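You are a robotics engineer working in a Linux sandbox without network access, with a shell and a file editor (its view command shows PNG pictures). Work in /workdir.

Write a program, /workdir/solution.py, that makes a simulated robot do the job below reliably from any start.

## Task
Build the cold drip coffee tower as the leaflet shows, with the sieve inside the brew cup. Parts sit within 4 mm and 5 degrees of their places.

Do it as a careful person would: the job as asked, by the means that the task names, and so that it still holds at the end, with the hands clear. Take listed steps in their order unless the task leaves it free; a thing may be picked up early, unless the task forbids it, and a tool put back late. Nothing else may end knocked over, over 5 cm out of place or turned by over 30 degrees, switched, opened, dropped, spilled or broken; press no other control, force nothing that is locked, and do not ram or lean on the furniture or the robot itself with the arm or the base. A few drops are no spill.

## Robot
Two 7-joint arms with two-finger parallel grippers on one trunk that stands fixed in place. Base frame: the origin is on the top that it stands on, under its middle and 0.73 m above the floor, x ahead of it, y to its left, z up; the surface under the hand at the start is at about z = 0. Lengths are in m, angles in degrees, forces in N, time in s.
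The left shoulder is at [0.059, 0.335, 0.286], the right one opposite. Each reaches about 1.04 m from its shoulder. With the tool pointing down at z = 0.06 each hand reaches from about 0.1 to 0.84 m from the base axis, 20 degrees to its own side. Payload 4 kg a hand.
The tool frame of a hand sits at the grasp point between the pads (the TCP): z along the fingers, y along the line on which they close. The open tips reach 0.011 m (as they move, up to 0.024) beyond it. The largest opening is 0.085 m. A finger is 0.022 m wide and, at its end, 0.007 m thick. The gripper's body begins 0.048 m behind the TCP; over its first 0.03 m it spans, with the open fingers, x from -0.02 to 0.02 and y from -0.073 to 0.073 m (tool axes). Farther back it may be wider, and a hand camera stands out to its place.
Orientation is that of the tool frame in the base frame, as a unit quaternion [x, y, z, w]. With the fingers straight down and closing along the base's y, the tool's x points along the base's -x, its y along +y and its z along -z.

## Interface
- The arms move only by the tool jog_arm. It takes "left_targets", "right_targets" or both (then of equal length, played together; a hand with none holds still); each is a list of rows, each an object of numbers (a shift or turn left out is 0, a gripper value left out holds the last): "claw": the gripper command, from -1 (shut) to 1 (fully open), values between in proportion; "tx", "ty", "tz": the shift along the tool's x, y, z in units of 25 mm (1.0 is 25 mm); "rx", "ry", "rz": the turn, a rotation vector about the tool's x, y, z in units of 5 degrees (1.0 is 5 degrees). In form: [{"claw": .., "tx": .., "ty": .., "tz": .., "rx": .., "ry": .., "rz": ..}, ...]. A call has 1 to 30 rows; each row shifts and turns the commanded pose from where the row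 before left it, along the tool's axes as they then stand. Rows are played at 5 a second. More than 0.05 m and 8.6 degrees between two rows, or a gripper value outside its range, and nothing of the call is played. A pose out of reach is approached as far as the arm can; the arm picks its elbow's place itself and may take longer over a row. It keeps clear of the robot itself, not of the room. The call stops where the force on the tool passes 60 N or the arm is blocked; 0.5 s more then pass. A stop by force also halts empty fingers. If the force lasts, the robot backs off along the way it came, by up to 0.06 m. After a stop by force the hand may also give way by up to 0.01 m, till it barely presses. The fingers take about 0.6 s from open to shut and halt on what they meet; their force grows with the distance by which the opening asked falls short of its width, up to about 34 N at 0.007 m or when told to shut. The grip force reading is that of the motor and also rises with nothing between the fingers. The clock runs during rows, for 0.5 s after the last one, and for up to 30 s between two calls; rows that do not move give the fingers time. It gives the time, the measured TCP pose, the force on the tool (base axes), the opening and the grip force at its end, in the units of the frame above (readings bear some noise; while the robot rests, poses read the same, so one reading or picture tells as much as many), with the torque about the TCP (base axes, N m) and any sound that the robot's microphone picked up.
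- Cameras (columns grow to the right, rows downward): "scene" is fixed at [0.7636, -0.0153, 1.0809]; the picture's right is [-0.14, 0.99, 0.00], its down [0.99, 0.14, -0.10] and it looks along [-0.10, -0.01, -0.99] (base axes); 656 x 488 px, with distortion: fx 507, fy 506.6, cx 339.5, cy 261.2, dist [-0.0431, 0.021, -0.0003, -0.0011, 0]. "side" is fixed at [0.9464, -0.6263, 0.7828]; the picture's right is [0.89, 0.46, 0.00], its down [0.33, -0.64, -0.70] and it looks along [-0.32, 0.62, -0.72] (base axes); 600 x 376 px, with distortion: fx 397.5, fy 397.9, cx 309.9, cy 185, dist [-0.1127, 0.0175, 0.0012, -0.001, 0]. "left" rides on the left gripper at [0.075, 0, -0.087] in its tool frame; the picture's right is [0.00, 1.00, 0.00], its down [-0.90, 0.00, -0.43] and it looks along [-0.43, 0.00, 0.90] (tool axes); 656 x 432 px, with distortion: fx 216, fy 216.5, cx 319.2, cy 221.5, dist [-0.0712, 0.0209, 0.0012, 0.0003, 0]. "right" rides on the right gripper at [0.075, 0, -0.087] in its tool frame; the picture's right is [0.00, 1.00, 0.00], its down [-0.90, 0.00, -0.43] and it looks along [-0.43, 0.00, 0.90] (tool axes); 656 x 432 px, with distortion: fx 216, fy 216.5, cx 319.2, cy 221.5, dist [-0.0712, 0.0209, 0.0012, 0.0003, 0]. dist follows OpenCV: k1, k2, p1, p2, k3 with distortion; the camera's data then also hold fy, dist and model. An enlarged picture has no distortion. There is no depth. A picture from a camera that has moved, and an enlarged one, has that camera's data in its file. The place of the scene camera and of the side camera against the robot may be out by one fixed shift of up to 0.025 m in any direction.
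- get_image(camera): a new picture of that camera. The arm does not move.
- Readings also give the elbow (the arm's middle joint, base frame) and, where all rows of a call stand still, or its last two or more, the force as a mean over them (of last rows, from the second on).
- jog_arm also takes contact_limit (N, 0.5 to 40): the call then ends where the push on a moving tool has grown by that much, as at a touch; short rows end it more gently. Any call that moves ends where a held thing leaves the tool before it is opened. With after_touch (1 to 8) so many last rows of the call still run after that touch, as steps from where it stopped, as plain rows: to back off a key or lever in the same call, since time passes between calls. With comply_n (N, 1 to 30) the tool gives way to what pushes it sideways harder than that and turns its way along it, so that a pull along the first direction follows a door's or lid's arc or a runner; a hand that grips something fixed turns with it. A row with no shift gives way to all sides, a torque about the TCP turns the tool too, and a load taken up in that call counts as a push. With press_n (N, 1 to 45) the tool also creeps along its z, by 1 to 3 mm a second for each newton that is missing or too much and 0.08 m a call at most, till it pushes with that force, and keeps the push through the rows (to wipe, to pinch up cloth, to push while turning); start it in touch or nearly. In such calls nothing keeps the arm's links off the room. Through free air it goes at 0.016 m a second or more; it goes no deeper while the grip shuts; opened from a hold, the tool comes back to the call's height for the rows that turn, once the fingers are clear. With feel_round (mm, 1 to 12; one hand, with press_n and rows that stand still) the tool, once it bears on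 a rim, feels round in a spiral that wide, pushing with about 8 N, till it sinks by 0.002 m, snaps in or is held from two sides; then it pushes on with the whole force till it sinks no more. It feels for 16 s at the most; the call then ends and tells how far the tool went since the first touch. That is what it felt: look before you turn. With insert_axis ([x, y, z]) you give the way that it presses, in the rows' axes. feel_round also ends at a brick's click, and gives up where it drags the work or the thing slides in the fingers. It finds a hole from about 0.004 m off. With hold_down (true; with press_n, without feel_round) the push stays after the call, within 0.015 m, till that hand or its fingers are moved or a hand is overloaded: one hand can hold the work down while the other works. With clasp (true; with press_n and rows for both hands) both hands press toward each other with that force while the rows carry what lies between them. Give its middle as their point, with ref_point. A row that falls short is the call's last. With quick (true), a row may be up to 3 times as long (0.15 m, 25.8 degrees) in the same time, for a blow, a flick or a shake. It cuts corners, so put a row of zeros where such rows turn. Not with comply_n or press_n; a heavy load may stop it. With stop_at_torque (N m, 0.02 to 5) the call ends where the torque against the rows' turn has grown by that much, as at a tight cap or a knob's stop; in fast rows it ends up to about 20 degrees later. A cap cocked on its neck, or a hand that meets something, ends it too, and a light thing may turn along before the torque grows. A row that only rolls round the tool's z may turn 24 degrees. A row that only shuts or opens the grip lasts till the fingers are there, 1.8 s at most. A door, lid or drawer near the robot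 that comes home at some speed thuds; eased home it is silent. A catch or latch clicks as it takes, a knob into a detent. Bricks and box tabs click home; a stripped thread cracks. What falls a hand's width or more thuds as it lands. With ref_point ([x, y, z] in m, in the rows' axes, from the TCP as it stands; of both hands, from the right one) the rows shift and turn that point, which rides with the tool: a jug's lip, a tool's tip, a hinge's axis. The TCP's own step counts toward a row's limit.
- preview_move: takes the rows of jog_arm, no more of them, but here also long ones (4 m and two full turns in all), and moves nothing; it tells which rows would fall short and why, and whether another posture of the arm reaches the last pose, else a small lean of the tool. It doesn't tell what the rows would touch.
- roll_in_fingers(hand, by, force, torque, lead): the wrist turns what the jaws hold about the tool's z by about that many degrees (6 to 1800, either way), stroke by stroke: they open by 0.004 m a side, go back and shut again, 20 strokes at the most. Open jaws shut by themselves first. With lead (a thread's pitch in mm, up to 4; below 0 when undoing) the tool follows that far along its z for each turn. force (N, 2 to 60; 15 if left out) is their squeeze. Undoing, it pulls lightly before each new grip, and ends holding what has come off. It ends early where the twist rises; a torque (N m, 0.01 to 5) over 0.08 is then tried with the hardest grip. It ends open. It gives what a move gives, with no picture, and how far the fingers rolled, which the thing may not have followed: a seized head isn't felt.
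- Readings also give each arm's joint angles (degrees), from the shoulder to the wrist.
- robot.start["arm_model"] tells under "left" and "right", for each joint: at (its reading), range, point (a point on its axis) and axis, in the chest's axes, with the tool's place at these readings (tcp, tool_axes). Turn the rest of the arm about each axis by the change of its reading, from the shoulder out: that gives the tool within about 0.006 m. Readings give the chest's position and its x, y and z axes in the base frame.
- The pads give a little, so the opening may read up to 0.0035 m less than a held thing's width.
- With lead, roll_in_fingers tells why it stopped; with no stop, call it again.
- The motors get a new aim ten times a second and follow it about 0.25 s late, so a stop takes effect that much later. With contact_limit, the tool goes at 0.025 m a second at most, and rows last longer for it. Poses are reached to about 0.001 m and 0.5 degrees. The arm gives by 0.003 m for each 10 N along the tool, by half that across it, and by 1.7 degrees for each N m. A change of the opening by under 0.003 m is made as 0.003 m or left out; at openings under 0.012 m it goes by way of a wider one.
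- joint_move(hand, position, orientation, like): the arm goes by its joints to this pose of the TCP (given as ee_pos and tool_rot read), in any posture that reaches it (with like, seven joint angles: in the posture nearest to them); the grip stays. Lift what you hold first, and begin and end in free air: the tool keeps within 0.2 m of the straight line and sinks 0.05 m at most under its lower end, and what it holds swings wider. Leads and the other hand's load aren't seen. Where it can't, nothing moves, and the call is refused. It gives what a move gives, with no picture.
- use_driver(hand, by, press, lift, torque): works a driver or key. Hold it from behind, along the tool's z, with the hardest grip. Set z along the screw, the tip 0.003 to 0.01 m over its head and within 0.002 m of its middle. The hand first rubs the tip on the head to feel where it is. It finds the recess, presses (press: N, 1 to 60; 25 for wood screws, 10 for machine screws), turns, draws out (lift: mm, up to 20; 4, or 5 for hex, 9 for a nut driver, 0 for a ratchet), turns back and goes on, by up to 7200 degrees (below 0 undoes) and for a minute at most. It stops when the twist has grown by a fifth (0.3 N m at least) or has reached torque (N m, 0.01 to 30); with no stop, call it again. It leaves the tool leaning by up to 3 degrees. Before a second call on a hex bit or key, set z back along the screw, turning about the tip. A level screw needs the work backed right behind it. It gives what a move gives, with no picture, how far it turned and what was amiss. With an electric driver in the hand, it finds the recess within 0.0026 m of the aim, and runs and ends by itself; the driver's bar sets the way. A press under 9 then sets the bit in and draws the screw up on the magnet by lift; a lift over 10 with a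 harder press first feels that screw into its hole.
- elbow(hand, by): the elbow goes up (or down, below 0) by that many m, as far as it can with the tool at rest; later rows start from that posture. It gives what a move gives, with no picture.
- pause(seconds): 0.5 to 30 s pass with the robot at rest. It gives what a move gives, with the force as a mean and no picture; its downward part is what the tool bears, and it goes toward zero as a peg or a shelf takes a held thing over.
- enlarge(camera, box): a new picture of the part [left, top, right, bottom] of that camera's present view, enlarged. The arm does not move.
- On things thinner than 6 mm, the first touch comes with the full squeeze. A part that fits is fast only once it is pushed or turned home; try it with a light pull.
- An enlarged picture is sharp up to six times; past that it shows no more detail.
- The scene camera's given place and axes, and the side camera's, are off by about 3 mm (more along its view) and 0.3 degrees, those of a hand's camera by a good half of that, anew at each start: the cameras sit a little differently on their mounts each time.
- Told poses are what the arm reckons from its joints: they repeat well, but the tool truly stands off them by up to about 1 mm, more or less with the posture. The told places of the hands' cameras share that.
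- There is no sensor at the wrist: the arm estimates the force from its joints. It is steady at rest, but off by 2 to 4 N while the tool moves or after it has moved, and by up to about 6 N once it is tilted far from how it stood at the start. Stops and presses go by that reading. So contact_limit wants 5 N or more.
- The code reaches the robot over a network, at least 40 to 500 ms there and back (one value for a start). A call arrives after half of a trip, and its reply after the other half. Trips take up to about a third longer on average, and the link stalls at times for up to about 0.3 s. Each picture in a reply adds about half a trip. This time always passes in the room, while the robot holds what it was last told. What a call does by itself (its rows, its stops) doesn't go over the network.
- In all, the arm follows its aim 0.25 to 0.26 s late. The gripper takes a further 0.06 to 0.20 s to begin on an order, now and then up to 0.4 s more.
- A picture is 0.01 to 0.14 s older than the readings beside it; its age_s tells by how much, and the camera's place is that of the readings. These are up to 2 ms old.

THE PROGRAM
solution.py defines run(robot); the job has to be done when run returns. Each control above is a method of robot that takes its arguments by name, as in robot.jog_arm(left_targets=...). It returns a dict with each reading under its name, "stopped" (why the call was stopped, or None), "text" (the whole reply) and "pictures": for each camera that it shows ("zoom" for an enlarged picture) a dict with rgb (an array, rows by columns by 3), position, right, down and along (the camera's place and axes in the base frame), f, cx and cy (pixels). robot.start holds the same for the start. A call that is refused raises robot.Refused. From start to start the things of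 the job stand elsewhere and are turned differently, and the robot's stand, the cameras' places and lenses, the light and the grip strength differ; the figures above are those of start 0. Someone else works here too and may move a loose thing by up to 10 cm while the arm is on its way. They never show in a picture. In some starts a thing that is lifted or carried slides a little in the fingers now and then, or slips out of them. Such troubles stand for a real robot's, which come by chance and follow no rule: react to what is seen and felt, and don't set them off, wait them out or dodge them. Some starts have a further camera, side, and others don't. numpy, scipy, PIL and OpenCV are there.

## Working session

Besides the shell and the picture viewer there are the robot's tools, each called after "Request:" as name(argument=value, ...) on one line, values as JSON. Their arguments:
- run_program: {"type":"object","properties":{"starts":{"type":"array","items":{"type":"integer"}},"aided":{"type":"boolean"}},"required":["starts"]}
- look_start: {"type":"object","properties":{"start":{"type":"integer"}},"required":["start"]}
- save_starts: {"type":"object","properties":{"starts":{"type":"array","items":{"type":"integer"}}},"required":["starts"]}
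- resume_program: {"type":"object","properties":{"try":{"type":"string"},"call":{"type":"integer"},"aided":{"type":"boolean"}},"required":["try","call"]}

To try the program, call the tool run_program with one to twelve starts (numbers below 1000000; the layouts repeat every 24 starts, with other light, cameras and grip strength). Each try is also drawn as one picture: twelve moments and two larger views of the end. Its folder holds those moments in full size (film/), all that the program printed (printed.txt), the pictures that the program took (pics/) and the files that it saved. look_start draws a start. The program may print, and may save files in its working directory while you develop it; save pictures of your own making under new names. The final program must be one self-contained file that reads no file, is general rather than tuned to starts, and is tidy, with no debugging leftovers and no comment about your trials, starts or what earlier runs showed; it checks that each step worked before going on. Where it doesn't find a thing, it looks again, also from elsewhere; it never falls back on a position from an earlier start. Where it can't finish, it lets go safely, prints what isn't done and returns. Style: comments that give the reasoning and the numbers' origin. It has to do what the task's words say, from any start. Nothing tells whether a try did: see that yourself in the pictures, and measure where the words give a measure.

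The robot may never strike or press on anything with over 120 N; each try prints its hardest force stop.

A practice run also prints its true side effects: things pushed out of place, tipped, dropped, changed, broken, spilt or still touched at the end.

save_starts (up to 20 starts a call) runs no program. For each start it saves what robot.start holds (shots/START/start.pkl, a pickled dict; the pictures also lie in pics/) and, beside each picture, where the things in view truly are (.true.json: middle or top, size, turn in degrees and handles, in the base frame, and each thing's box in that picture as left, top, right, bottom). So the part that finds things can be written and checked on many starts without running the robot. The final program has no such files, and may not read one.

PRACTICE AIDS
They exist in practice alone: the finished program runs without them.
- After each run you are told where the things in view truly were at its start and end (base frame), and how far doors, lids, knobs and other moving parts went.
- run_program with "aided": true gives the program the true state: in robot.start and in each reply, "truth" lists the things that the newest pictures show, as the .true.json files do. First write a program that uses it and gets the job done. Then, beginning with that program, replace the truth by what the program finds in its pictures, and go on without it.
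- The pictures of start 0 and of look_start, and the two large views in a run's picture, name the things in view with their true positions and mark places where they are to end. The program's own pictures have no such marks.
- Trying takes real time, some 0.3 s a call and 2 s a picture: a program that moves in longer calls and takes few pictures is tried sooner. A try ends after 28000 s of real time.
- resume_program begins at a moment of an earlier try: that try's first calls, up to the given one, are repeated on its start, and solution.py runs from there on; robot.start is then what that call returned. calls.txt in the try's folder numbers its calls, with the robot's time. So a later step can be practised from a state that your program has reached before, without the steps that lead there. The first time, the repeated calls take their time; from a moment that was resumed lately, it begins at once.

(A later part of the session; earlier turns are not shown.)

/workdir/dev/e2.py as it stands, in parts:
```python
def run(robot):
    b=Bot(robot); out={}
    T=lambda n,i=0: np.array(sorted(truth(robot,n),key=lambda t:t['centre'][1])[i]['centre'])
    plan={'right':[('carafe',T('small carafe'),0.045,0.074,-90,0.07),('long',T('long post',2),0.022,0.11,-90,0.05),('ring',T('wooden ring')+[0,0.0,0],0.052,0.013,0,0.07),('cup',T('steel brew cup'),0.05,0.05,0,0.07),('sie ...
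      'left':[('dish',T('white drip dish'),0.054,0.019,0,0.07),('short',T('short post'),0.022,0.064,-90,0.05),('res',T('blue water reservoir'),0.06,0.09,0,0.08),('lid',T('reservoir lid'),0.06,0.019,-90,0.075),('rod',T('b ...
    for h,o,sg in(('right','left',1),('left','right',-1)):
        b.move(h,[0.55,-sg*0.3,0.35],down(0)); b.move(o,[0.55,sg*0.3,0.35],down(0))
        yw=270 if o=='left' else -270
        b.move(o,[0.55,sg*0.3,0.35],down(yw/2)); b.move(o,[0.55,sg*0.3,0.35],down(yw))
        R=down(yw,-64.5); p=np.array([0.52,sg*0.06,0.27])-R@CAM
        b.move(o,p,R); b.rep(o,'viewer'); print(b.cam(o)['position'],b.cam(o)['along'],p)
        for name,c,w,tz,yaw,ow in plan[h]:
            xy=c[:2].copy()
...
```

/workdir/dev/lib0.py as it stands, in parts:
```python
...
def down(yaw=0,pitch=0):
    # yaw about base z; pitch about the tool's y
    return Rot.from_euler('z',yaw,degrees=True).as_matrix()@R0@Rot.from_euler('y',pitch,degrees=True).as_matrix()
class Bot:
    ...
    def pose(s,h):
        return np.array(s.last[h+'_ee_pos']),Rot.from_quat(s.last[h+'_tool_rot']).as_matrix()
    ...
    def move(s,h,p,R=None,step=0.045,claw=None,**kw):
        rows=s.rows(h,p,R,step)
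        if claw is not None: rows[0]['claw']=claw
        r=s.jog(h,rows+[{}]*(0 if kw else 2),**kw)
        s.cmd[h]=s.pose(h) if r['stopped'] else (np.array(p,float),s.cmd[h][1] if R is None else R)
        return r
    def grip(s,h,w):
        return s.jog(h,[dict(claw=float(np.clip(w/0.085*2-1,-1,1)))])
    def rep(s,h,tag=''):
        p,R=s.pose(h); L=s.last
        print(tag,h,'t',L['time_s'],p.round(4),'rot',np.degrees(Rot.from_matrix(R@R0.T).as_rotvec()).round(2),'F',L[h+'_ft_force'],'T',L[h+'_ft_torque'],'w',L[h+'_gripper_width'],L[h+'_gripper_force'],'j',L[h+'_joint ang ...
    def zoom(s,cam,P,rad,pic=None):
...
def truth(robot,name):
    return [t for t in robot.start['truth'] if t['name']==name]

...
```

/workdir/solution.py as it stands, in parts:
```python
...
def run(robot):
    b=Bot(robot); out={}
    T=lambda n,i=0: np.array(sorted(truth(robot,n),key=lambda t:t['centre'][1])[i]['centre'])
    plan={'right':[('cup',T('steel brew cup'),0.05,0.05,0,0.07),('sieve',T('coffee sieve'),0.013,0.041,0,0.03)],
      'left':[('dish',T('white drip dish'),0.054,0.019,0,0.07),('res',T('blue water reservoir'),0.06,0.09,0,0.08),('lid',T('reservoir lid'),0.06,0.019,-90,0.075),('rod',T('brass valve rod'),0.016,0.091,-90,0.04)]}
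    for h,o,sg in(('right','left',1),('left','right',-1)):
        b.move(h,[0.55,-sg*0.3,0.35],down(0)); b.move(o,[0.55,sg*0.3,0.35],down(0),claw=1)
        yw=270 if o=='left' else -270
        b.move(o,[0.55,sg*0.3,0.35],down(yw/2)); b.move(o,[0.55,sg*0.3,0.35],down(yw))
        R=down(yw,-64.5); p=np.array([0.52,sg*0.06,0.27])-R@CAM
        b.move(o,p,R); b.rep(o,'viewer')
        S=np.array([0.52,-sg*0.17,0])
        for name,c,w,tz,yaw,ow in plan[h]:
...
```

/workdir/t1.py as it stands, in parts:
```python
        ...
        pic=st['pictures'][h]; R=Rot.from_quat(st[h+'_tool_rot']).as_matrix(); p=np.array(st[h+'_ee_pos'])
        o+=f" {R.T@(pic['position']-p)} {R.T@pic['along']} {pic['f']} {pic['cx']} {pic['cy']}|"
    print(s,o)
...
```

View /workdir/pics/m.png

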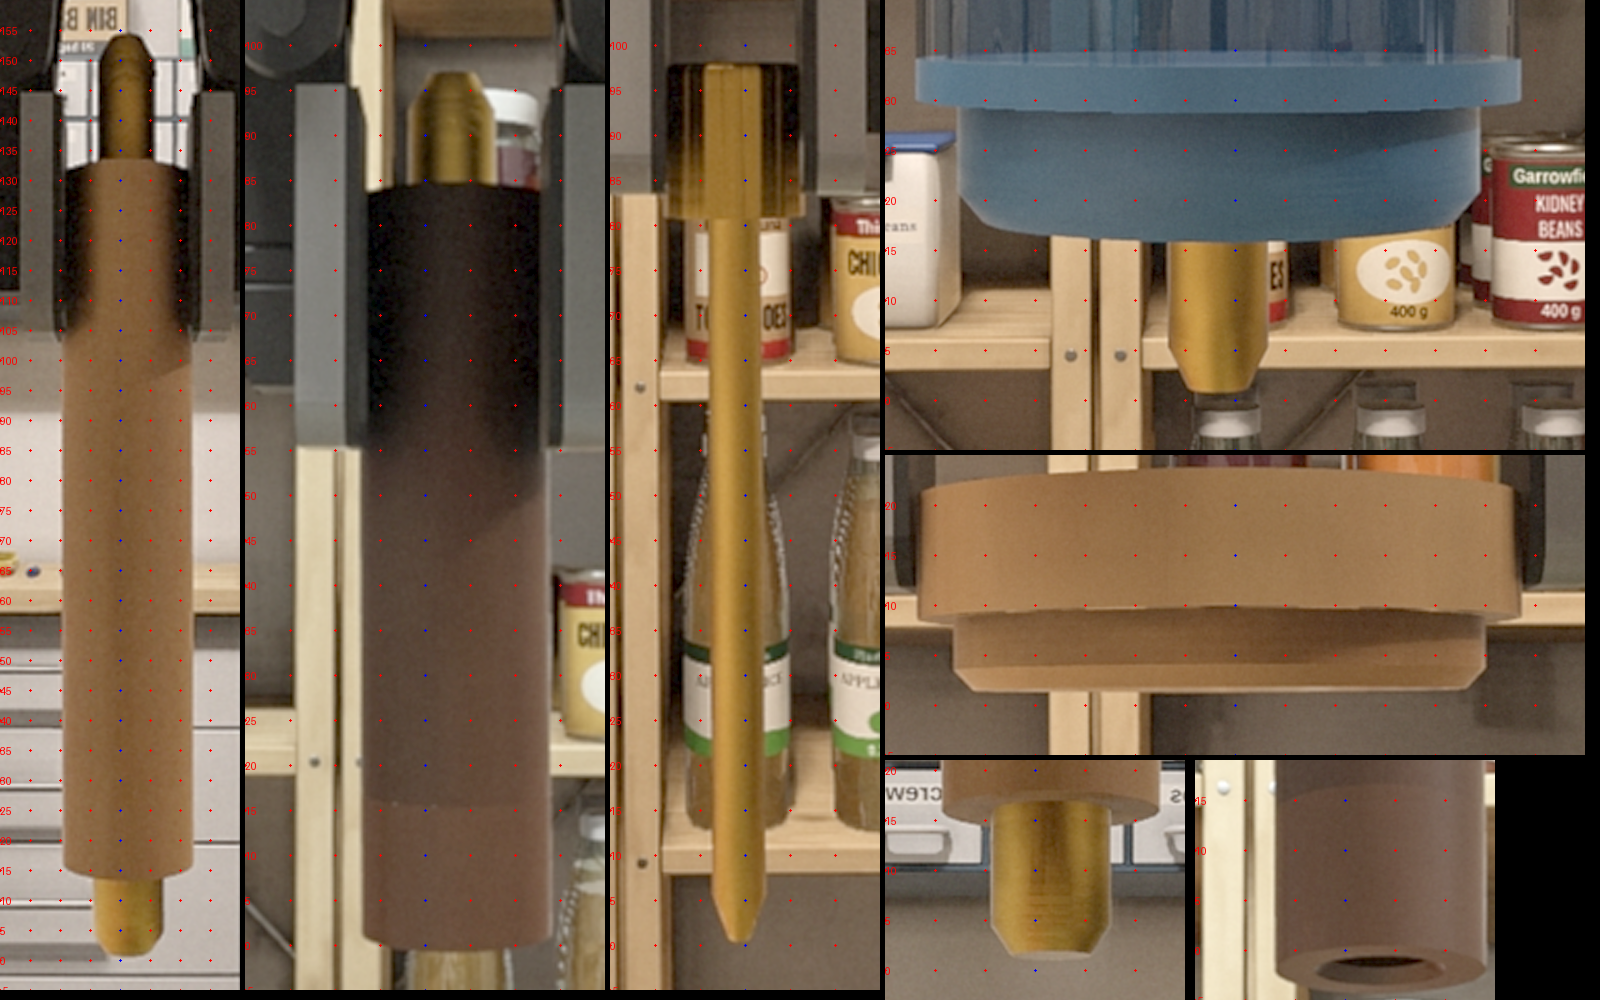

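```bash
mkdir -p /workdir/src; cd /workdir/src; cat > a_head.py <<'EOF'
"""Builds the cold drip coffee tower."""
import cv2
import numpy as np
from scipy.spatial.transform import Rotation

MM = 0.001
DEG = np.pi / 180
UP = np.array([0.0, 0.0, 1.0])
HANDS = ("left", "right")


# ---------------------------------------------------------------- geometry

def norm(v):
    return np.linalg.norm(v, axis=-1)


def unit(v):
    v = np.asarray(v, float)
    return v / np.maximum(norm(v), 1e-12)[..., None]


def turn(vector):
    """The matrix of a rotation vector (radians)."""
    return Rotation.from_rotvec(vector).as_matrix()


def turn_between(a, b):
    """The rotation vector, in the axes of a, that takes orientation a to b."""
    return Rotation.from_matrix(a.T @ b).as_rotvec()


def angle(a, b):
    return np.arccos(np.clip(np.sum(unit(a) * unit(b), -1), -1, 1))


def frame_on(axis, hint=(1.0, 0.0, 0.0)):
    """A frame with its z along axis and its x as near to hint as it can be."""
    z = unit(axis)
    x = np.asarray(hint, float) - z * (z @ hint)
    x = unit(x if norm(x) > 1e-3 else np.cross(z, (0.3, 0.9, 0.1)))
    return np.stack([x, np.cross(z, x), z], 1)


def around(count, start=0.0):
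    """So many unit vectors evenly round the z axis."""
    t = start + np.arange(count) * 2 * np.pi / count
    return np.stack([np.cos(t), np.sin(t), 0 * t], 1)


class Pose:
    """A place p and an orientation R; a * b is b as seen from a's parent."""

    def __init__(self, p, R=np.eye(3)):
        self.p, self.R = np.array(p, float), np.array(R, float)

    def __mul__(self, other):
        return Pose(self.at(other.p), self.R @ other.R)

    @property
    def axis(self):
        return self.R[:, 2]

    def inverse(self):
        return Pose(-self.R.T @ self.p, self.R.T)

    def at(self, local):
        return np.asarray(local) @ self.R.T + self.p

    def local(self, points):
        return (np.asarray(points) - self.p) @ self.R

    def shifted(self, by):
        return Pose(self.p + by, self.R)

    def twisted(self, twist):
        """Shifted by twist[:3] and turned about its own origin by twist[3:]."""
        return Pose(self.p + twist[:3], turn(twist[3:]) @ self.R)


EOF
cat > b_shapes.py <<'EOF'
# ---------------------------------------------------------------- the parts

class Shape:
    """A turned part. All figures are given in mm, with z = 0 at the part's lower end.

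    outline: its (r, z) section, counter-clockwise from the axis at the bottom.
    solids:  (inner r, outer r, z0, z1) of the tubes that stand for it when clearance is reckoned.
    paint:   (colour, r, z) of spots on the outline that tell it from other round things.
    grips:   (width, z0, z1) of the stretches that the pads may hold, the best first.
    faint:   corners of the outline that show no edge to be trusted.
    opaque:  the section that blocks the view, where part of it is glass.
    holes:   radius of the three post holes on the pitch circle.
    """

    def __init__(self, name, outline, solids, paint, grips=(), faint=(), opaque=None, holes=None):
        self.name = name
        self.outline = np.array(outline, float) * MM
        self.solids = np.array(solids, float) * MM
        self.paint = [(colour, r * MM, z * MM) for colour, r, z in paint]
        self.grips = np.array(grips, float).reshape(-1, 3) * MM
        self.corners = [c for c, raw in zip(self.outline, outline) if raw[0] > 0 and raw not in faint]
        self.holes = holes and holes * MM
        self.radius, self.height = self.outline.max(0)
        # The section is drawn on a 0.2 mm raster and shrunk by one cell,
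        # so that a ray which only grazes the part is not blocked by it.
        self.cell = 0.2 * MM
        section = np.zeros((int(self.height / self.cell) + 4, int(self.radius / self.cell) + 4), np.uint8)
        for polygon in opaque or [outline]:
            cv2.fillPoly(section, [np.round(np.array(polygon) * MM / self.cell + (0, 1)).astype(np.int32)], 1)
        self.section = cv2.erode(section, np.ones((3, 3), np.uint8), borderType=cv2.BORDER_REPLICATE) > 0

    def blocks(self, points, eye):
        """Which points (part frame) the part hides from the eye."""
        centre = UP * self.height / 2
        bound = np.hypot(self.radius, self.height / 2)
        way = unit(eye - points)
        nearest = np.sum((centre - points) * way, 1)
        half = bound ** 2 - norm(points + nearest[:, None] * way - centre) ** 2
        near = np.flatnonzero((half > 0) & (nearest > -bound))
        half = np.sqrt(half[near])
        first, last = np.maximum(nearest[near] - half, 0.5 * MM), nearest[near] + half
        # Steps are finest at the start of a ray, where thin walls next to the point lie.
        steps = first[:, None] + (last - first)[:, None] * np.linspace(0, 1, 64) ** 1.5
        q = points[near, None] + steps[..., None] * way[near, None]
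        rows = np.clip(np.round(q[..., 2] / self.cell).astype(int) + 1, 0, self.section.shape[0] - 1)
        cols = np.minimum(np.round(np.hypot(q[..., 0], q[..., 1]) / self.cell).astype(int), self.section.shape[1] - 1)
        hidden = np.zeros(len(points), bool)
        hidden[near] = self.section[rows, cols].any(1) & (last > first)
        return hidden

    def edges(self, eye, spacing):
        """Points and tangents (part frame) along the creases and side outlines seen from the eye."""
        points, tangents = [], []
        circles = [(r, UP * z) for r, z in self.corners]
        if self.holes:
            faces = {z for r, z in self.outline if r == self.radius}
            face = max(faces) if eye[2] > 0 else min(faces)
            circles += [(self.holes, PITCH * way + UP * face) for way in around(3)]
        for r, centre in circles:
            ways = around(int(np.clip(2 * np.pi * r / spacing, 12, 120)))
            points.append(centre + r * ways)
            tangents.append(np.cross(UP, ways))
        distance, bearing = np.hypot(eye[0], eye[1]), np.arctan2(eye[1], eye[0])
        for (r0, z0), (r1, z1) in zip(self.outline, self.outline[1:]):
            if z1 - z0 < 2 * MM or min(r0, r1) == 0:
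                continue
            # The outline lies where the wall's normal is square to the line of sight.
            cosine = (r0 + (r1 - r0) / (z1 - z0) * (eye[2] - z0)) / max(distance, 1e-6)
            if abs(cosine) >= 1:
                continue
            for side in (-1, 1):
                way = around(1, bearing + side * np.arccos(cosine))[0]
                a, b = r0 * way + UP * z0, r1 * way + UP * z1
                count = int(np.clip(norm(np.cross(b - a, unit(eye - a))) / spacing, 1, 40))
                points.append(a + (b - a) * ((np.arange(count) + 0.5) / count)[:, None])
                tangents.append(np.tile(unit(b - a), (count, 1)))
        points, tangents = np.concatenate(points), np.concatenate(tangents)
        seen = ~self.blocks(points, eye)
        return points[seen], tangents[seen]


# The sizes were measured on enlarged pictures of the parts.
PITCH = 60 * MM  # radius of the circle on which the three posts stand
BASE = Shape("base", [(0, 0), (80, 0), (80, 20), (35, 20), (35, 25), (33.5, 25), (31.5, 22), (31.5, 20), (0, 20)],
             [(0, 80, 0, 20), (31.5, 35, 20, 25)], [("dark", 50, 20), ("dark", 72, 20), ("dark", 15, 20)],
             faint=[(80, 0), (31.5, 22)], holes=6.5)
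CARAFE = Shape("carafe", [(0, 0), (28, 0), (30, 3), (30, 50), (22.5, 67), (22.5, 82), (17.5, 82), (17.5, 67)],
               [(0, 30, 0, 60), (0, 23, 60, 82)], [("black", 20, 82)], [(45, 67, 82), (60, 5, 50)],
               faint=[(28, 0), (30, 3), (30, 50)], opaque=[[(17.5, 67), (22.5, 67), (22.5, 82), (17.5, 82)]])
LONG_POST = Shape("long post", [(0, 0), (4, 0), (6, 3), (6, 14), (11, 14), (11, 130), (4.5, 130), (4.5, 147),
                                (2.5, 152), (0, 152)],
                  [(0, 6, 0, 14), (0, 11, 14, 130), (0, 4.5, 130, 152)],
                  [("light", 11, 40), ("light", 11, 75), ("light", 11, 110), ("light", 9, 130)], [(22, 14, 130)],
                  faint=[(6, 3), (4.5, 147)])
RING = Shape("ring", [(27, 0), (78, 0), (78, 9), (27, 9), (27, 0)], [(27, 78, 0, 9)],
             [("dark", 36, 9), ("dark", 72, 9), ("dark", 36, 0), ("dark", 72, 0)], [(51, 0, 9)], holes=5.5)
CUP = Shape("cup", [(0, 0), (24, 0), (26, 3), (26, 28), (32, 28), (32, 32), (26, 32), (26, 60), (24.5, 60), (23.5, 58),
                    (23.5, 3), (0, 3)],
            [(23.5, 26, 3, 60), (0, 26, 0, 3), (26, 32, 28, 32)], [("grey", 29, 32), ("grey", 25, 60), ("grey", 12, 3)],
            [(52, 32, 60)], faint=[(24, 0), (23.5, 58)])
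SIEVE = Shape("sieve", [(0, 0), (22, 0), (22, 3), (3, 3), (3, 30), (7, 30), (7, 44), (0, 44)],
              [(0, 22, 0, 3), (0, 3, 3, 30), (0, 7, 30, 44)], [("grey", 20, 3), ("grey", 12, 3)], [(14, 30, 44)])
DISH = Shape("dish", [(0, 0), (22.5, 0), (22.5, 6), (27, 6), (27, 22), (23.5, 22), (23.5, 9), (20, 9), (20, 3), (0, 3)],
             [(0, 22.5, 0, 6), (0, 27, 6, 22)], [("grey", 25, 22), ("grey", 4, 3), ("grey", 14, 3)], [(54, 6, 22)])
SHORT_POST = Shape("short post", [(0, 15), (5.2, 15), (5.2, 2), (6.7, 0), (11, 0), (11, 85), (4.5, 85), (4.5, 94),
                                  (2.5, 99), (0, 99)],
                   [(0, 11, 0, 85), (0, 4.5, 85, 99)],
                   [("dark", 11, 20), ("dark", 11, 45), ("dark", 11, 70), ("dark", 9, 85)], [(22, 0, 85)],
                   faint=[(5.2, 15), (5.2, 2), (4.5, 94)])
RESERVOIR = Shape("reservoir", [(0, 0), (3, 0), (5, 5), (5, 16), (24, 16), (26, 20), (26, 29), (30, 29), (30, 104),
                                (27.5, 104), (27.5, 33), (0, 33)],
                  [(0, 5, 0, 16), (0, 26, 16, 29), (0, 30, 29, 33), (27.5, 30, 33, 104)],
                  [("blue", 30, 40), ("blue", 30, 60), ("blue", 30, 80), ("blue", 14, 33)], [(60, 33, 104)],
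                  faint=[(5, 5), (26, 20), (27.5, 33)],
                  opaque=[[(0, 0), (3, 0), (5, 5), (5, 16), (24, 16), (26, 20), (26, 29), (30, 29), (30, 33), (0, 33)]])
LID = Shape("lid", [(3.6, 0), (24.7, 0), (26.5, 2.5), (26.5, 7), (30, 7), (30, 19), (5.6, 19), (3.6, 16.5), (3.6, 0)],
            [(3.6, 26.5, 0, 7), (3.6, 30, 7, 19)], [("light", 11, 19), ("light", 24, 19), ("light", 11, 0), ("light", 21, 0)],
            [(60, 7, 19)], faint=[(26.5, 2.5)])
ROD = Shape("rod", [(0, 0), (1, 0), (3, 6), (3, 81), (8, 81), (8, 97), (0, 97)], [(0, 3, 0, 81), (0, 8, 81, 97)],
            [("light", 4, 97), ("light", 8, 89)], [(16, 81, 97)], faint=[(1, 0), (3, 6)])
STAND = Shape("stand", [(17, 0), (30, 0), (30, 17), (17, 17), (17, 0)], [(17, 30, 0, 17)], [("light", 24, 17)])


EOF
cd ..; cat > dev/e4.py <<'EOF'
def run(robot):
    b=Bot(robot); out={}
    T=lambda n,i=0: np.array(sorted(truth(robot,n),key=lambda t:t['centre'][1])[i]['centre'])
    base=T('brass valve rod')*[0,1,0]+[0.55,-0.051,0.028]
    def mv(h,p,R=None,**kw):
        r=b.move(h,p,R,**kw)
        ex={k:v for k,v in r.items() if not k.startswith(('left_','right_','chest','time','truth','pictures','text','stopped'))}
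        if ex: print(ex)
    def look(h,c,yaw,pitch,d,rad,key):
        R=down(yaw,pitch); mv(h,np.array(c)-R[:,2]*d,R); b.rep(h,key); print('   elbow',b.last[h+'_elbow'])
        out[key]=b.zoom(h,c,rad); out[key+'_pose']=b.pose(h)
    mv('left',[0.45,0.55,0.35]); mv('right',[0.45,-0.5,0.35])
    for i,bx in enumerate([[0,0,656,488]]):
        out['scene%d'%i]=robot.enlarge(camera='scene',box=bx)['pictures']['zoom']
    for h,sg in(('right',-1),('left',1)):
        mv(h,[0.55,sg*0.2,0.25],down(sg*20))
        for yaw in(20,110,200,290):
            look(h,base,sg*yaw,0,0.15,0.09,f'{h}_base{yaw}')
        look(h,base,sg*200,25,0.15,0.09,f'{h}_baseA')
        look(h,base,sg*110,0,0.2,0.09,f'{h}_baseB')
        look(h,base,sg*20,-25,0.15,0.09,f'{h}_baseC')
        for n,c,rad in ([('cup',T('steel brew cup'),0.045),('carafe',T('small carafe'),0.05),('sieve',T('coffee sieve'),0.035),('ring',T('wooden ring'),0.085)] if h=='right' else [('dish',T('white drip dish'),0.035),('res',T('blue water reservoir'),0.06),('lid',T('reservoir lid'),0.04),('ring2',T('wooden ring',1),0.085),('rod',T('brass valve rod'),0.06)]):
            dd=0.23-c[2] if n in('sieve',) else 0.19-c[2]
            look(h,c,sg*20,-15 if n in('lid','rod','sieve') else 0,dd,rad,n+'0')
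            if n in('cup','dish','res','carafe'):
                look(h,c,sg*20,25,dd,rad,n+'1')
                look(h,c,sg*60,-30,dd,rad,n+'2')
        mv(h,[0.45,sg*0.5,0.3],down(sg*20))
    out['truth']=robot.start['truth']
    pickle.dump(out,open('meas.pkl','wb'))
EOF
python3 -c "
exec(open('dev/lib0.py').read())
print(down(0,-25).round(2))"; cat dev/lib0.py dev/e4.py > solution.py
```

```text
[[-0.91  0.    0.42]
 [ 0.    1.    0.  ]
 [-0.42  0.   -0.91]]
```

```bash
cd /workdir; python3 - <<'EOF'
s=open('dev/lib0.py').read()
s=s.replace("        return r\n    def grip","        if np.linalg.norm(s.pose(h)[0]-s.cmd[h][0])>0.004: print('SHORT',s.cmd[h][0],s.pose(h)[0]); s.cmd[h]=s.pose(h)\n        return r\n    def grip")
open('dev/lib0.py','w').write(s)
s=open('dev/e4.py').read()
s=s.replace("look(h,c,sg*20,25,dd,rad,n+'1')","look(h,c,sg*20,8,dd,rad,n+'1')").replace("sg*200,25","sg*200,25")
open('dev/e4.py','w').write(s)
EOF
cat dev/lib0.py dev/e4.py > solution.py
```

```text
(no output)
```

Request:
run_program(starts=[2], aided=true)

```text
start 2: the program ran to its end; ended at 100 s after 69 calls; force stops 0; side effects: none; picture: runs/009_start2/film.png
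truly, at the start (base frame, m): long post middle [0.695, -0.275, 0.085], turned 90.0 degrees; short post middle [0.695, 0.225, 0.058], turned 90.0 degrees; long post middle [0.695, -0.335, 0.085], turned 90.0 degrees; short post middle [0.695, 0.285, 0.058], turned 90.0 degrees; long post middle [0.695, -0.395, 0.085], turned 90.0 degrees; short post middle [0.695, 0.345, 0.058], turned 90.0 degrees; wooden ring middle [0.525, -0.345, 0.023], turned 90.0 degrees; wooden ring middle [0.525, 0.295, 0.023], turned 90.0 degrees; small carafe middle [0.488, -0.211, 0.049], turned -97.0 degrees; steel brew cup middle [0.59, -0.19, 0.038], turned 90.0 degrees; coffee sieve middle [0.663, -0.195, 0.03], turned 110.0 degrees; white drip dish middle [0.59, 0.14, 0.019], turned 90.0 degrees; blue water reservoir middle [0.48, 0.14, 0.061], turned 90.0 degrees; reservoir lid middle [0.721, 0.108, 0.018], turned 110.0 degrees; brass valve rod middle [0.704, 0.026, 0.057], turned 90.0 degrees; coffee tower leaflet middle [0.253, -0.243, 0.133], turned 87.0 degrees
truly, at the end (base frame, m): long post middle [0.695, -0.275, 0.085], turned 90.0 degrees; short post middle [0.695, 0.225, 0.058], turned 90.0 degrees; long post middle [0.695, -0.335, 0.085], turned 90.0 degrees; short post middle [0.695, 0.285, 0.058], turned 90.0 degrees; long post middle [0.695, -0.395, 0.085], turned 90.0 degrees; short post middle [0.695, 0.345, 0.058], turned 90.0 degrees; wooden ring middle [0.525, -0.345, 0.023], turned 90.0 degrees; wooden ring middle [0.525, 0.295, 0.023], turned 90.0 degrees; small carafe middle [0.488, -0.211, 0.049], turned -97.0 degrees; steel brew cup middle [0.59, -0.19, 0.038], turned 90.0 degrees; coffee sieve middle [0.663, -0.195, 0.03], turned 110.0 degrees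; white drip dish middle [0.59, 0.14, 0.019], turned 90.0 degrees; blue water reservoir middle [0.48, 0.14, 0.061], turned 90.0 degrees; reservoir lid middle [0.721, 0.108, 0.018], turned 110.0 degrees; brass valve rod middle [0.704, 0.026, 0.057], turned 90.0 degrees; coffee tower leaflet middle [0.253, -0.243, 0.133], turned 87.0 degrees
39, 0.1892, 0.5809]
{"left joints allow a turn about the tool's z of": [70.0, -350.0]}
dish0 left t 78.8 [0.5897 0.1415 0.1896] rot [ 0.12  0.12 20.04] F [-0.3, 0.1, -0.7] T [0.05, -0.06, -0.03] w 0.0851 0.0 j [-5.6, 51.1, -56.0, 69.6, 41.1, 79.3, 113.3]
   elbow [0.3819, 0.3702, 0.5541]
{"left joints allow a turn about the tool's z of": [60.0, -330.0]}
dish1 left t 80.2 [0.6126 0.149  0.1875] rot [-1.27  8.07 19.95] F [0.0, -0.5, 1.0] T [0.03, 0.02, -0.08] w 0.0851 0.1 j [-4.1, 57.8, -55.9, 54.8, 37.8, 89.7, 121.6]
   elbow [0.4119, 0.3641, 0.515]
{"left joints allow a turn about the tool's z of": [130.0, -300.0]}
dish2 left t 82.7 [0.547  0.0667 0.1671] rot [ 15.52 -27.27  58.55] F [0.1, 1.3, 0.2] T [-0.24, 0.25, -0.05] w 0.0851 0.1 j [27.2, 49.0, -33.5, 73.6, 52.5, 83.2, 50.1]
   elbow [0.343, 0.1908, 0.5641]
{"left joints allow a turn about the tool's z of": [100.0, -360.0]}
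res0 left t 85.3 [0.4799 0.1405 0.1899] rot [-0.35 -0.12 20.04] F [-0.3, -0.1, -0.9] T [0.03, 0.14, -0.15] w 0.0851 0.2 j [-11.6, 40.9, -60.7, 92.7, 37.6, 68.9, 102.8]
   elbow [0.3241, 0.3931, 0.6071]
{"left joints allow a turn about the tool's z of": [90.0, -360.0]}
res1 left t 86.6 [0.4964 0.1463 0.1883] rot [-1.38  7.96 19.95] F [0.2, -0.7, -0.7] T [0.2, 0.05, 0.08] w 0.0851 0.0 j [-12.4, 47.0, -61.0, 83.4, 33.9, 76.7, 109.8]
   elbow [0.3551, 0.4041, 0.5769]
{"left joints allow a turn about the tool's z of": [150.0, -310.0]}
res2 left t 89.1 [0.4477 0.0848 0.1722] rot [ 15.4  -26.93  58.58] F [0.8, 0.3, -0.3] T [-0.05, 0.23, -0.09] w 0.0851 0.1 j [28.8, 40.0, -35.5, 91.8, 48.3, 78.8, 38.8]
   elbow [0.2968, 0.2071, 0.6109]
{"left joints allow a turn about the tool's z of": [70.0, -330.0]}
lid0 left t 91.6 [0.6797 0.0945 0.1838] rot [  2.54 -14.79  19.99] F [-0.6, -0.3, -0.3] T [0.04, 0.02, -0.14] w 0.0851 0.0 j [5.0, 56.3, -53.6, 59.5, 56.9, 76.8, 107.8]
   elbow [0.406, 0.3079, 0.5239]
{"left joints allow a turn about the tool's z of": [70.0, -360.0]}
ring20 left t 93.9 [0.5248 0.2964 0.189 ] rot [ 0.   0.  19.7] F [0.7, -0.3, -1.0] T [0.04, 0.19, -0.01] w 0.0851 0.0 j [-33.0, 44.7, -66.3, 91.4, 42.4, 72.5, 119.6]
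   elbow [0.2999, 0.4969, 0.589]
{"left joints allow a turn about the tool's z of": [70.0, -300.0]}
rod0 left t 96.6 [0.6712 0.0154 0.1843] rot [  2.43 -14.67  19.63] F [0.3, -0.5, -0.6] T [0.03, 0.21, 0.11] w 0.0851 0.1 j [15.6, 59.6, -51.9, 49.4, 57.1, 81.2, 106.2]
   elbow [0.409, 0.2411, 0.5029]
{"left joints allow a turn about the tool's z of": [50.0, -360.0]}
```

```bash
cd /workdir; cat > src/c_vision.py <<'EOF'
# ---------------------------------------------------------------- seeing

DIRECTIONS = 8  # an edge's direction is told in steps of 22.5 degrees
COLOURS = ("mat", "dark", "light", "grey", "blue", "black")


class Thing:
    """A shape at a pose. A thing that is held has its pose kept up by the hand."""

    def __init__(self, shape, pose):
        self.shape, self.pose = shape, pose
        self.placed = False

    @property
    def middle(self):
        return self.pose.at(UP * self.shape.height / 2)


class Camera:
    """What is learnt about one camera: how it sits off its told place, and the mat's colour in it."""

    def __init__(self, name):
        self.name = name
        self.error = np.zeros(6)  # shift and turn in the camera's own axes
        self.mat = None


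class View:
    """An enlarged picture, which has no distortion, and whatever of the hand stands in front of it."""

    def __init__(self, picture, camera, hand_hides=None):
        self.camera, self.hand_hides = camera, hand_hides
        self.told = camera_pose(picture)
        self.f, self.centre = picture["f"], np.array([picture["cx"], picture["cy"]])
        self.rgb = np.asarray(picture["rgb"], np.float32) / 255
        self.size = np.array(self.rgb.shape[1::-1])
        # The root evens out the contrast between the dark and the bright parts.
        self.tone = cv2.GaussianBlur(np.sqrt(self.rgb + 0.01), (0, 0), 0.8)
        self.layers_at = {}

    @property
    def pose(self):
        return self.told * Pose(self.camera.error[:3], turn(self.camera.error[3:]))

    def project(self, points):
        q = self.pose.local(points)
        return q[..., :2] / np.maximum(q[..., 2:], 1e-3) * self.f + self.centre

    def slopes(self, points):
        """Pixels per metre that each point moves along each base axis: N x 2 x 3."""
        pose = self.pose
        q = pose.local(points)
        depth = np.maximum(q[:, 2], 1e-3)[:, None, None]
        return self.f / depth * (pose.R.T[None, :2] - q[:, :2, None] / depth * pose.R[:, 2])

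    def scale(self, point):
        """Pixels per metre at that point."""
        return self.f / max(self.pose.local(point)[2], 0.03)

    def on_level(self, pixels, z):
        """Where the rays through these pixels meet the level z."""
        pose = self.pose
        rays = np.c_[(np.atleast_2d(pixels) - self.centre) / self.f, np.ones(len(np.atleast_2d(pixels)))] @ pose.R.T
        return pose.p + rays * ((z - pose.p[2]) / np.minimum(rays[:, 2], -1e-3))[:, None]

    def shows(self, points, others=(), margin=3):
        pixels = self.project(points)
        seen = np.all((pixels > margin) & (pixels < self.size - 1 - margin), 1)
        eye = self.pose.p
        for other in others:
            seen &= ~other.shape.blocks(other.pose.local(points), other.pose.local(eye))
        if self.hand_hides:
            seen &= ~self.hand_hides(points, eye)
        return seen

    def edges(self, shape, pose, others=(), spacing=5):
        """The part's visible edge points, with their pixels and their normals in the picture."""
        step = spacing / self.scale(pose.at(UP * shape.height / 2))
        points, tangents = shape.edges(pose.local(self.pose.p), step)
        points, tangents = pose.at(points), tangents @ pose.R.T
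        seen = self.shows(points, others)
        points, tangents = points[seen], tangents[seen]
        along = unit(np.einsum("nij,nj->ni", self.slopes(points), tangents))
        return points, self.project(points), along[:, ::-1] * (1, -1)

    def layers(self, shrink):
        """Maps from 0 to 1, made so many times smaller: one for each edge direction, then one for each colour."""
        if shrink not in self.layers_at:
            tone, rgb = (cv2.resize(image, None, fx=1 / shrink, fy=1 / shrink, interpolation=cv2.INTER_AREA)
                         for image in (self.tone, self.rgb))
            gx, gy = (cv2.Sobel(tone, cv2.CV_32F, *order) / 8 for order in ((1, 0), (0, 1)))
            c, s = (gx * gx - gy * gy).mean(2), 2 * (gx * gy).mean(2)
            power = np.hypot(c, s) + 1e-12
            strength = power ** 0.5
            strength = strength ** 2 / (strength ** 2 + (0.004 + 3 * np.median(strength)) ** 2)
            maps = []
            for twice in np.arange(DIRECTIONS) * 2 * np.pi / DIRECTIONS:
                facing = np.maximum((c * np.cos(twice) + s * np.sin(twice)) / power, 0)
                maps.append(cv2.GaussianBlur((strength * facing ** 2).astype(np.float32), (0, 0), 0.7))
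            self.layers_at[shrink] = np.stack(maps + colour_maps(rgb, self.camera.mat))
        return self.layers_at[shrink]

    def nearest_edges(self, pixels, normals, reach):
        """How far along each normal the best edge within reach (pixels) lies, and how clear it is, from 0 to 1."""
        offsets = np.arange(-reach - 1, reach + 1.01, 0.5)
        line = pixels[:, None] + offsets[None, :, None] * normals[:, None]
        across = 0
        for side in (-1.2, 0, 1.2):
            at = (line + side * normals[:, None, ::-1] * (1, -1)).astype(np.float32)
            across = across + cv2.remap(self.tone, at[..., 0], at[..., 1], cv2.INTER_LINEAR, borderMode=cv2.BORDER_REPLICATE) / 3
        slope = np.sqrt(((across[:, 2:] - across[:, :-2]) ** 2).mean(2))
        before, here, after = slope[:, :-2], slope[:, 1:-1], slope[:, 2:]
        grain = 0.003 + 2 * np.percentile(slope, 15)
        clear = here ** 2 / (here ** 2 + grain ** 2) * ((here > before) & (here >= after))
        best = np.argmax(clear * np.sqrt(here) * np.exp(-(offsets[2:-2] / reach) ** 2 * 1.5), 1)
        pick = np.arange(len(pixels)), best
        bend = np.minimum(before[pick] - 2 * here[pick] + after[pick], -1e-9)
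        return offsets[2:-2][best] + np.clip(0.25 * (before[pick] - after[pick]) / bend, -0.25, 0.25), clear[pick]


def camera_pose(picture):
    axes = np.stack([picture[key] for key in ("right", "down", "along")], 1)
    return Pose(picture["position"], Rotation.from_matrix(axes).as_matrix())


def tints(rgb):
    """Log ratios of red and of blue to green, and log brightness: the first two hardly change with the light's strength."""
    logs = np.log(rgb + 0.03)
    return logs[..., 0] - logs[..., 1], logs[..., 2] - logs[..., 1], logs.max(-1)


def mat_colour(rgb):
    """The mat is by far the largest green thing in a picture of the table."""
    rgb = cv2.GaussianBlur(np.asarray(rgb, np.float32) / 255, (0, 0), 1.5)
    red, blue, bright = tints(rgb)
    green = (-red - 0.6 * blue > 0.14) & (red < 0) & (bright > np.log(0.3))
    count, labels, stats, _ = cv2.connectedComponentsWithStats(green.astype(np.uint8))
    if count < 2:
        raise Trouble("the mat is not in sight")
    return np.median(rgb[labels == 1 + np.argmax(stats[1:, cv2.CC_STAT_AREA])], 0)


def colour_maps(rgb, mat):
    """How much each pixel looks like each of COLOURS, taken against the mat so that cast and exposure drop out."""
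    def above(value, limit, width):
        return np.clip((value - limit) / width + 0.5, 0, 1)

    red, blue, bright = (here - there for here, there in zip(tints(cv2.GaussianBlur(rgb, (0, 0), 0.8)), tints(mat)))
    wood = above(red - blue, 0.22, 0.1) * above(red, 0.2, 0.1)
    maps = dict(mat=(1 - above(np.abs(red), 0.08, 0.05)) * (1 - above(np.abs(blue), 0.13, 0.08)),
                dark=above(red, 0.2, 0.1) * above(blue + 0.6 * red, 0.08, 0.12),
                light=wood * (1 - above(blue + 0.6 * red, 0.14, 0.12)),
                grey=above(red + blue, 0.12, 0.08) * (1 - above(np.abs(red - blue), 0.2, 0.1)) * above(bright, -0.9, 0.3),
                blue=above(blue - red, 0.25, 0.15),
                black=1 - above(bright, -0.8, 0.3))
    return [maps[name].astype(np.float32) for name in COLOURS]


def twist_slopes(view, points, origin):
    """Pixels that each point moves for a shift of the part and a turn about origin: N x 2 x 6."""
    slopes = view.slopes(points)
    return np.concatenate([slopes, np.cross((points - origin)[:, None], slopes)], 2)


class Template:
    """What a part at about this pose looks like in one view, to be scored at many poses nearby."""

    def __init__(self, view, shape, pose, others=(), blur=1 * MM, coloured=True):
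        self.shrink = max(1.0, round(2 * blur * view.scale(pose.p)) / 2)
        self.layers = view.layers(self.shrink)
        points, _, normals = view.edges(shape, pose, others, spacing=3 * self.shrink)
        layer = np.round(np.arctan2(normals[:, 1], normals[:, 0]) / np.pi * DIRECTIONS).astype(int) % DIRECTIONS
        self.edge_count = len(points)
        if coloured:
            spots = np.concatenate([r * around(12) + UP * z for _, r, z in shape.paint])
            colours = np.repeat([DIRECTIONS + COLOURS.index(colour) for colour, _, _ in shape.paint], 12)
            seen = ~shape.blocks(spots, pose.local(view.pose.p)) & view.shows(pose.at(spots), others)
            points, layer = np.r_[points, pose.at(spots[seen])], np.r_[layer, colours[seen]]
        self.layer = layer
        self.pixels = (view.project(points) + 0.5) / self.shrink
        self.slopes = twist_slopes(view, points, pose.p) / self.shrink

    def scores(self, twists):
        """From 0 to 1: the share of the edges that are there, lessened where the colours are wrong."""
        if self.edge_count < 12:
            return np.zeros(len(twists))
        at = (self.pixels + (twists @ self.slopes.reshape(-1, 6).T).reshape(len(twists), -1, 2)).astype(np.int32)
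        height, width = self.layers.shape[1:]
        values = self.layers[self.layer, np.clip(at[..., 1], 0, height - 1), np.clip(at[..., 0], 0, width - 1)]
        scores = values[:, :self.edge_count].mean(1)
        if values.shape[1] > self.edge_count:
            scores *= 0.3 + 0.7 * values[:, self.edge_count:].mean(1)
        return scores


def grid(reach, step):
    """Level shifts within a square, as twists."""
    line = np.arange(-reach, reach + step / 2, step)
    twists = np.zeros((len(line) ** 2, 6))
    twists[:, 0], twists[:, 1] = np.repeat(line, len(line)), np.tile(line, len(line))
    return twists


def match(view, shape, pose, others, reach):
    """For the visible edge points: their pixel miss, its slopes for a twist of the part, and their weight."""
    points, pixels, normals = view.edges(shape, pose, others)
    if len(points) == 0:
        return points, np.zeros(0), np.zeros((0, 6)), np.zeros(0)
    miss, clear = view.nearest_edges(pixels, normals, reach)
    slopes = np.einsum("ni,nij->nj", normals, twist_slopes(view, points, pose.p))
    return points, miss, slopes, clear


def robust_weights(miss, clear, reach):
    """Edges along one outline err together, so a view counts as 30 independent points of 0.5 px at the most."""
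    weights = clear * np.maximum(1 - (miss / reach) ** 2, 0) ** 2
    return weights * min(1, 30 / max(weights.sum(), 1)) / 0.5 ** 2


def refine(views, shape, pose, freedom, others=(), reaches=(6, 4, 3, 2, 2)):
    """Fits the pose to the edges. The columns of freedom are the twists allowed, each as long as is likely.

    Returns the pose and the share of the visible edges that were found within a pixel.
    """
    amounts = np.zeros(freedom.shape[1])
    for reach in reaches:
        now = pose.twisted(freedom @ amounts)
        normal, right = np.eye(len(amounts)), -amounts
        for view in views:
            _, miss, slopes, clear = match(view, shape, now, others, reach)
            weighted = (slopes @ freedom).T * robust_weights(miss, clear, reach)
            normal, right = normal + weighted @ slopes @ freedom, right + weighted @ miss
        amounts = amounts + np.linalg.solve(normal, right)
    pose = pose.twisted(freedom @ amounts)
    return pose, agreement(views, shape, pose, others)


def agreement(views, shape, pose, others=()):
    found = []
    for view in views:
        _, miss, _, clear = match(view, shape, pose, others, 3)
        found.append(clear * (np.abs(miss) < 1.2))
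    found = np.concatenate(found)
    return found.sum() / max(len(found), 25)


def freedom(shift, lean, spin=0.0, R=np.eye(3)):
    """Likely twists along the axes of R: shift is three lengths, lean one or two angles about x and y, spin one about z."""
    sizes = np.r_[shift, np.broadcast_to(lean, 2), spin]
    return (np.kron(np.eye(2), R) * sizes)[:, sizes > 0]


class Trouble(Exception):
    """A step did not work."""


EOF
cat > devlib.py <<'EOF'
import pickle,glob,json,sys,time
for f in sorted(glob.glob('/workdir/src/*.py')): exec(compile(open(f).read(),f,'exec'))
from PIL import Image,ImageDraw
np.set_printoptions(precision=4,suppress=True,linewidth=200)
def overlay(view,items,up=1,gamma=0.7,label=''):
    im=cv2.resize((view.rgb**gamma*255).astype(np.uint8),None,fx=up,fy=up,interpolation=cv2.INTER_CUBIC)
    for it in items:
        shape,pose=it[:2]; oth=it[2] if len(it)>2 else ()
        pts,px,nr=view.edges(shape,pose,oth)
        if not len(px): continue
        m,c=view.nearest_edges(px,nr,3)
        for p,mm,cc in zip(px,m,c):
            cv2.circle(im,tuple(np.round(((p+0.5)*up-0.5)*16).astype(int)),int(11*up**0.5),(0,0,255) if abs(mm)<1.2 and cc>0.5 else (255,0,0),-1,cv2.LINE_AA,4)
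    cv2.putText(im,label,(3,14),0,0.5,(255,255,0),1)
    return im
def sheet(ims,cols,out='pics/m.png',maxw=2000):
    w=max(i.shape[1] for i in ims);h=max(i.shape[0] for i in ims)
    W=np.zeros((h*((len(ims)+cols-1)//cols),w*cols,3),np.uint8)
    for k,i in enumerate(ims): W[h*(k//cols):h*(k//cols)+i.shape[0],w*(k%cols):w*(k%cols)+i.shape[1]]=i
    W=Image.fromarray(W)
    if W.width>maxw: W=W.resize((maxw,int(W.height*maxw/W.width)),Image.LANCZOS)
    W.save(out)
EOF
cut -c1-200 runs/009_start2/printed.txt | grep -v elbow | head -60
```

```text
{"left joints allow a turn about the tool's z of": [10.0, -360.0]}
{"right joints allow a turn about the tool's z of": [360.0, -20.0]}
{"right joints allow a turn about the tool's z of": [360.0, -70.0]}
{"right joints allow a turn about the tool's z of": [330.0, -80.0]}
right_base20 right t 10.0 [ 0.5503 -0.0242  0.1776] rot [  0.12   0.12 -19.92] F [0.8, -0.6, -1.1] T [0.15, -0.02, -0.11] w 0.0851 0.0 j [8.3, 53.0, -54.4, 66.8, 41.3, 78.9, 102.2]
{"right joints allow a turn about the tool's z of": [240.0, -170.0]}
right_base110 right t 13.6 [ 0.5503 -0.0246  0.1779] rot [   0.13   -0.13 -109.95] F [-2.0, -1.1, -1.1] T [0.14, -0.34, -0.2] w 0.0851 0.0 j [14.8, 47.2, -36.1, 67.3, 26.9, 73.4, 20.5]
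{"right joints allow a turn about the tool's z of": [150.0, -260.0]}
right_base200 right t 17.1 [ 0.5508 -0.0241  0.1779] rot [  0.    -0.32 159.85] F [-0.9, 0.7, -2.0] T [-0.05, -0.24, -0.08] w 0.0851 0.0 j [24.9, 43.2, -13.6, 67.8, 9.6, 69.9, -58.3]
{"right joints allow a turn about the tool's z of": [60.0, -350.0]}
right_base290 right t 20.6 [ 0.5502 -0.0245  0.1776] rot [ 0.24 -0.24 69.89] F [-1.4, -1.7, -0.1] T [0.21, -0.36, -0.1] w 0.0851 0.0 j [35.6, 42.1, 7.7, 68.6, -5.8, 69.5, -137.9]
{"right joints allow a turn about the tool's z of": [160.0, -290.0]}
right_baseA right t 24.2 [ 0.4902 -0.0029  0.1641] rot [-34.85   5.86 156.48] F [0.7, -1.2, -2.3] T [0.25, -0.09, -0.14] w 0.0851 0.0 j [49.5, 33.6, -1.1, 94.0, 33.1, 48.4, -92.0]
{"right joints allow a turn about the tool's z of": [220.0, -170.0]}
right_baseB right t 27.7 [ 0.5498 -0.0245  0.2277] rot [  -0.      0.27 -110.36] F [0.6, 0.8, -1.3] T [0.06, 0.1, 0.0] w 0.0851 0.1 j [15.4, 44.9, -36.6, 61.8, 25.0, 80.5, 22.2]
{"right joints allow a turn about the tool's z of": [340.0, -110.0]}
right_baseC right t 31.2 [ 0.4901 -0.0027  0.1639] rot [ -4.53 -24.85 -19.74] F [2.7, -1.6, -0.9] T [0.46, 0.19, -0.15] w 0.0851 0.0 j [24.3, 41.5, -43.4, 92.6, 59.6, 65.3, 69.4]
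{"right joints allow a turn about the tool's z of": [360.0, -70.0]}
cup0 right t 33.3 [ 0.5902 -0.1901  0.1895] rot [  0.23   0.   -20.04] F [-1.7, -1.1, -1.3] T [0.09, -0.24, -0.08] w 0.0851 0.1 j [-11.8, 49.2, -55.8, 73.4, 39.9, 77.1, 117.4]
{"right joints allow a turn about the tool's z of": [340.0, -60.0]}
cup1 right t 34.8 [ 0.6098 -0.1969  0.1875] rot [  1.5    8.07 -19.95] F [-0.9, -0.3, 0.3] T [0.1, -0.28, 0.09] w 0.0851 0.2 j [-9.9, 55.9, -55.5, 59.1, 36.7, 88.0, 125.1]
{"right joints allow a turn about the tool's z of": [310.0, -130.0]}
cup2 right t 37.4 [ 0.5519 -0.1233  0.1694] rot [-15.64 -27.04 -58.56] F [-0.9, -1.3, 0.0] T [0.31, -0.26, 0.09] w 0.0851 0.1 j [21.4, 44.6, -32.2, 81.5, 51.9, 77.8, 52.0]
{"right joints allow a turn about the tool's z of": [360.0, -90.0]}
carafe0 right t 39.9 [ 0.4884 -0.2102  0.1896] rot [  0.12  -0.23 -19.92] F [1.0, 0.8, -2.4] T [0.06, 0.17, -0.18] w 0.0851 0.0 j [-21.0, 38.3, -59.6, 95.9, 35.6, 66.6, 112.2]
{"right joints allow a turn about the tool's z of": [360.0, -80.0]}
carafe1 right t 41.2 [ 0.5062 -0.2169  0.1879] rot [  1.15   8.06 -19.82] F [0.6, 0.3, -1.2] T [-0.02, -0.03, -0.02] w 0.0851 0.0 j [-20.5, 45.1, -59.0, 85.4, 32.3, 76.1, 118.8]
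{"right joints allow a turn about the tool's z of": [320.0, -140.0]}
carafe2 right t 43.8 [ 0.4531 -0.1494  0.1706] rot [-15.53 -27.06 -58.72] F [1.4, -1.9, -1.0] T [0.28, 0.01, -0.13] w 0.0851 0.1 j [30.7, 32.1, -20.6, 101.3, 42.9, 66.8, 46.6]
{"right joints allow a turn about the tool's z of": [360.0, -70.0]}
sieve0 right t 46.2 [ 0.6146 -0.1775  0.2224] rot [ -2.43 -14.9  -20.1 ] F [0.0, -1.3, -1.3] T [0.27, -0.1, 0.0] w 0.0851 0.1 j [-2.9, 38.2, -41.4, 80.0, 40.0, 64.5, 113.8]
{"right joints allow a turn about the tool's z of": [360.0, -70.0]}
ring0 right t 48.3 [ 0.5246 -0.3439  0.1896] rot [  0.35   0.   -20.04] F [-1.2, -0.2, -0.6] T [-0.13, -0.1, -0.16] w 0.0851 0.1 j [-31.7, 36.0, -47.9, 92.0, 28.5, 64.9, 136.9]
{"right joints allow a turn about the tool's z of": [360.0, -50.0]}
{"left joints allow a turn about the tool's z of": [70.0, -360.0]}
{"left joints allow a turn about the tool's z of": [80.0, -310.0]}
left_base20 left t 55.4 [ 0.5502 -0.0247  0.1772] rot [-0.12  0.   19.92] F [-0.4, 1.5, -0.6] T [-0.2, -0.06, 0.06] w 0.0851 0.1 j [15.0, 56.1, -54.1, 59.3, 42.7, 82.2, 100.5]
{"left joints allow a turn about the tool's z of": [170.0, -220.0]}
left_base110 left t 58.9 [ 0.5504 -0.0244  0.1776] rot [  0.13   0.13 109.79] F [0.5, 0.4, 0.3] T [-0.03, 0.14, 0.15] w 0.0851 0.1 j [20.3, 51.3, -37.1, 59.3, 28.6, 77.6, 17.9]
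{"left joints allow a turn about the tool's z of": [260.0, -130.0]}
left_base200 left t 62.5 [ 0.5508 -0.024   0.1781] rot [-1.6000e-01 -1.6000e-01 -1.6008e+02] F [-0.2, -0.8, 0.3] T [-0.08, 0.13, 0.02] w 0.0851 0.0 j [27.9, 47.6, -17.4, 59.8, 13.2, 74.3, -63.5]
{"left joints allow a turn about the tool's z of": [350.0, -40.0]}
left_base290 left t 66.0 [ 0.5508 -0.0242  0.1777] rot [  0.12  -0.12 -70.21] F [0.8, -0.4, -0.8] T [0.09, 0.23, -0.06] w 0.0851 0.2 j [37.2, 46.1, 3.2, 60.6, -2.2, 73.3, -144.2]
{"left joints allow a turn about the tool's z of": [290.0, -150.0]}
left_baseA left t 69.5 [ 0.4905 -0.0458  0.1633] rot [  34.35    6.02 -156.59] F [0.8, -0.3, -0.1] T [0.0, 0.19, 0.02] w 0.0851 0.0 j [50.6, 38.2, -5.0, 85.3, 33.8, 54.5, -93.8]
{"left joints allow a turn about the tool's z of": [170.0, -220.0]}
left_baseB left t 73.1 [ 0.5501 -0.024   0.2269] rot [  0.13   0.   109.95] F [0.5, -0.5, -0.6] T [0.28, 0.27, -0.11] w 0.0851 0.0 j [21.0, 49.3, -38.2, 53.7, 28.2, 84.7, 19.0]
{"left joints allow a turn about the tool's z of": [110.0, -330.0]}
left_baseC left t 76.7 [ 0.4905 -0.0462  0.1631] rot [  4.29 -24.61  19.5 ] F [0.1, 0.5, -2.5] T [-0.01, -0.05, 0.03] w 0.0851 0.1 j [29.4, 46.0, -43.9, 84.4, 60.2, 70.0, 69.7]
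{"left joints allow a turn about the tool's z of": [70.0, -350.0]}
dish0 left t 78.8 [0.5897 0.1415 0.1896] rot [ 0.12  0.12 20.04] F [-0.3, 0.1, -0.7] T [0.05, -0.06, -0.03] w 0.0851 0.0 j [-5.6, 51.1, -56.0, 69.6, 41.1, 79.3, 113.3]
{"left joints allow a turn about the tool's z of": [60.0, -330.0]}
dish1 left t 80.2 [0.6126 0.149  0.1875] rot [-1.27  8.07 19.95] F [0.0, -0.5, 1.0] T [0.03, 0.02, -0.08] w 0.0851 0.1 j [-4.1, 57.8, -55.9, 54.8, 37.8, 89.7, 121.6]
{"left joints allow a turn about the tool's z of": [130.0, -300.0]}
dish2 left t 82.7 [0.547  0.0667 0.1671] rot [ 15.52 -27.27  58.55] F [0.1, 1.3, 0.2] T [-0.24, 0.25, -0.05] w 0.0851 0.1 j [27.2, 49.0, -33.5, 73.6, 52.5, 83.2, 50.1]
{"left joints allow a turn about the tool's z of": [100.0, -360.0]}
res0 left t 85.3 [0.4799 0.1405 0.1899] rot [-0.35 -0.12 20.04] F [-0.3, -0.1, -0.9] T [0.03, 0.14, -0.15] w 0.0851 0.2 j [-11.6, 40.9, -60.7, 92.7, 37.6, 68.9, 102.8]
{"left joints allow a turn about the tool's z of": [90.0, -360.0]}
res1 left t 86.6 [0.4964 0.1463 0.1883] rot [-1.38  7.96 19.95] F [0.2, -0.7, -0.7] T [0.2, 0.05, 0.08] w 0.0851 0.0 j [-12.4, 47.0, -61.0, 83.4, 33.9, 76.7, 109.8]
{"left joints allow a turn about the tool's z of": [150.0, -310.0]}
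```

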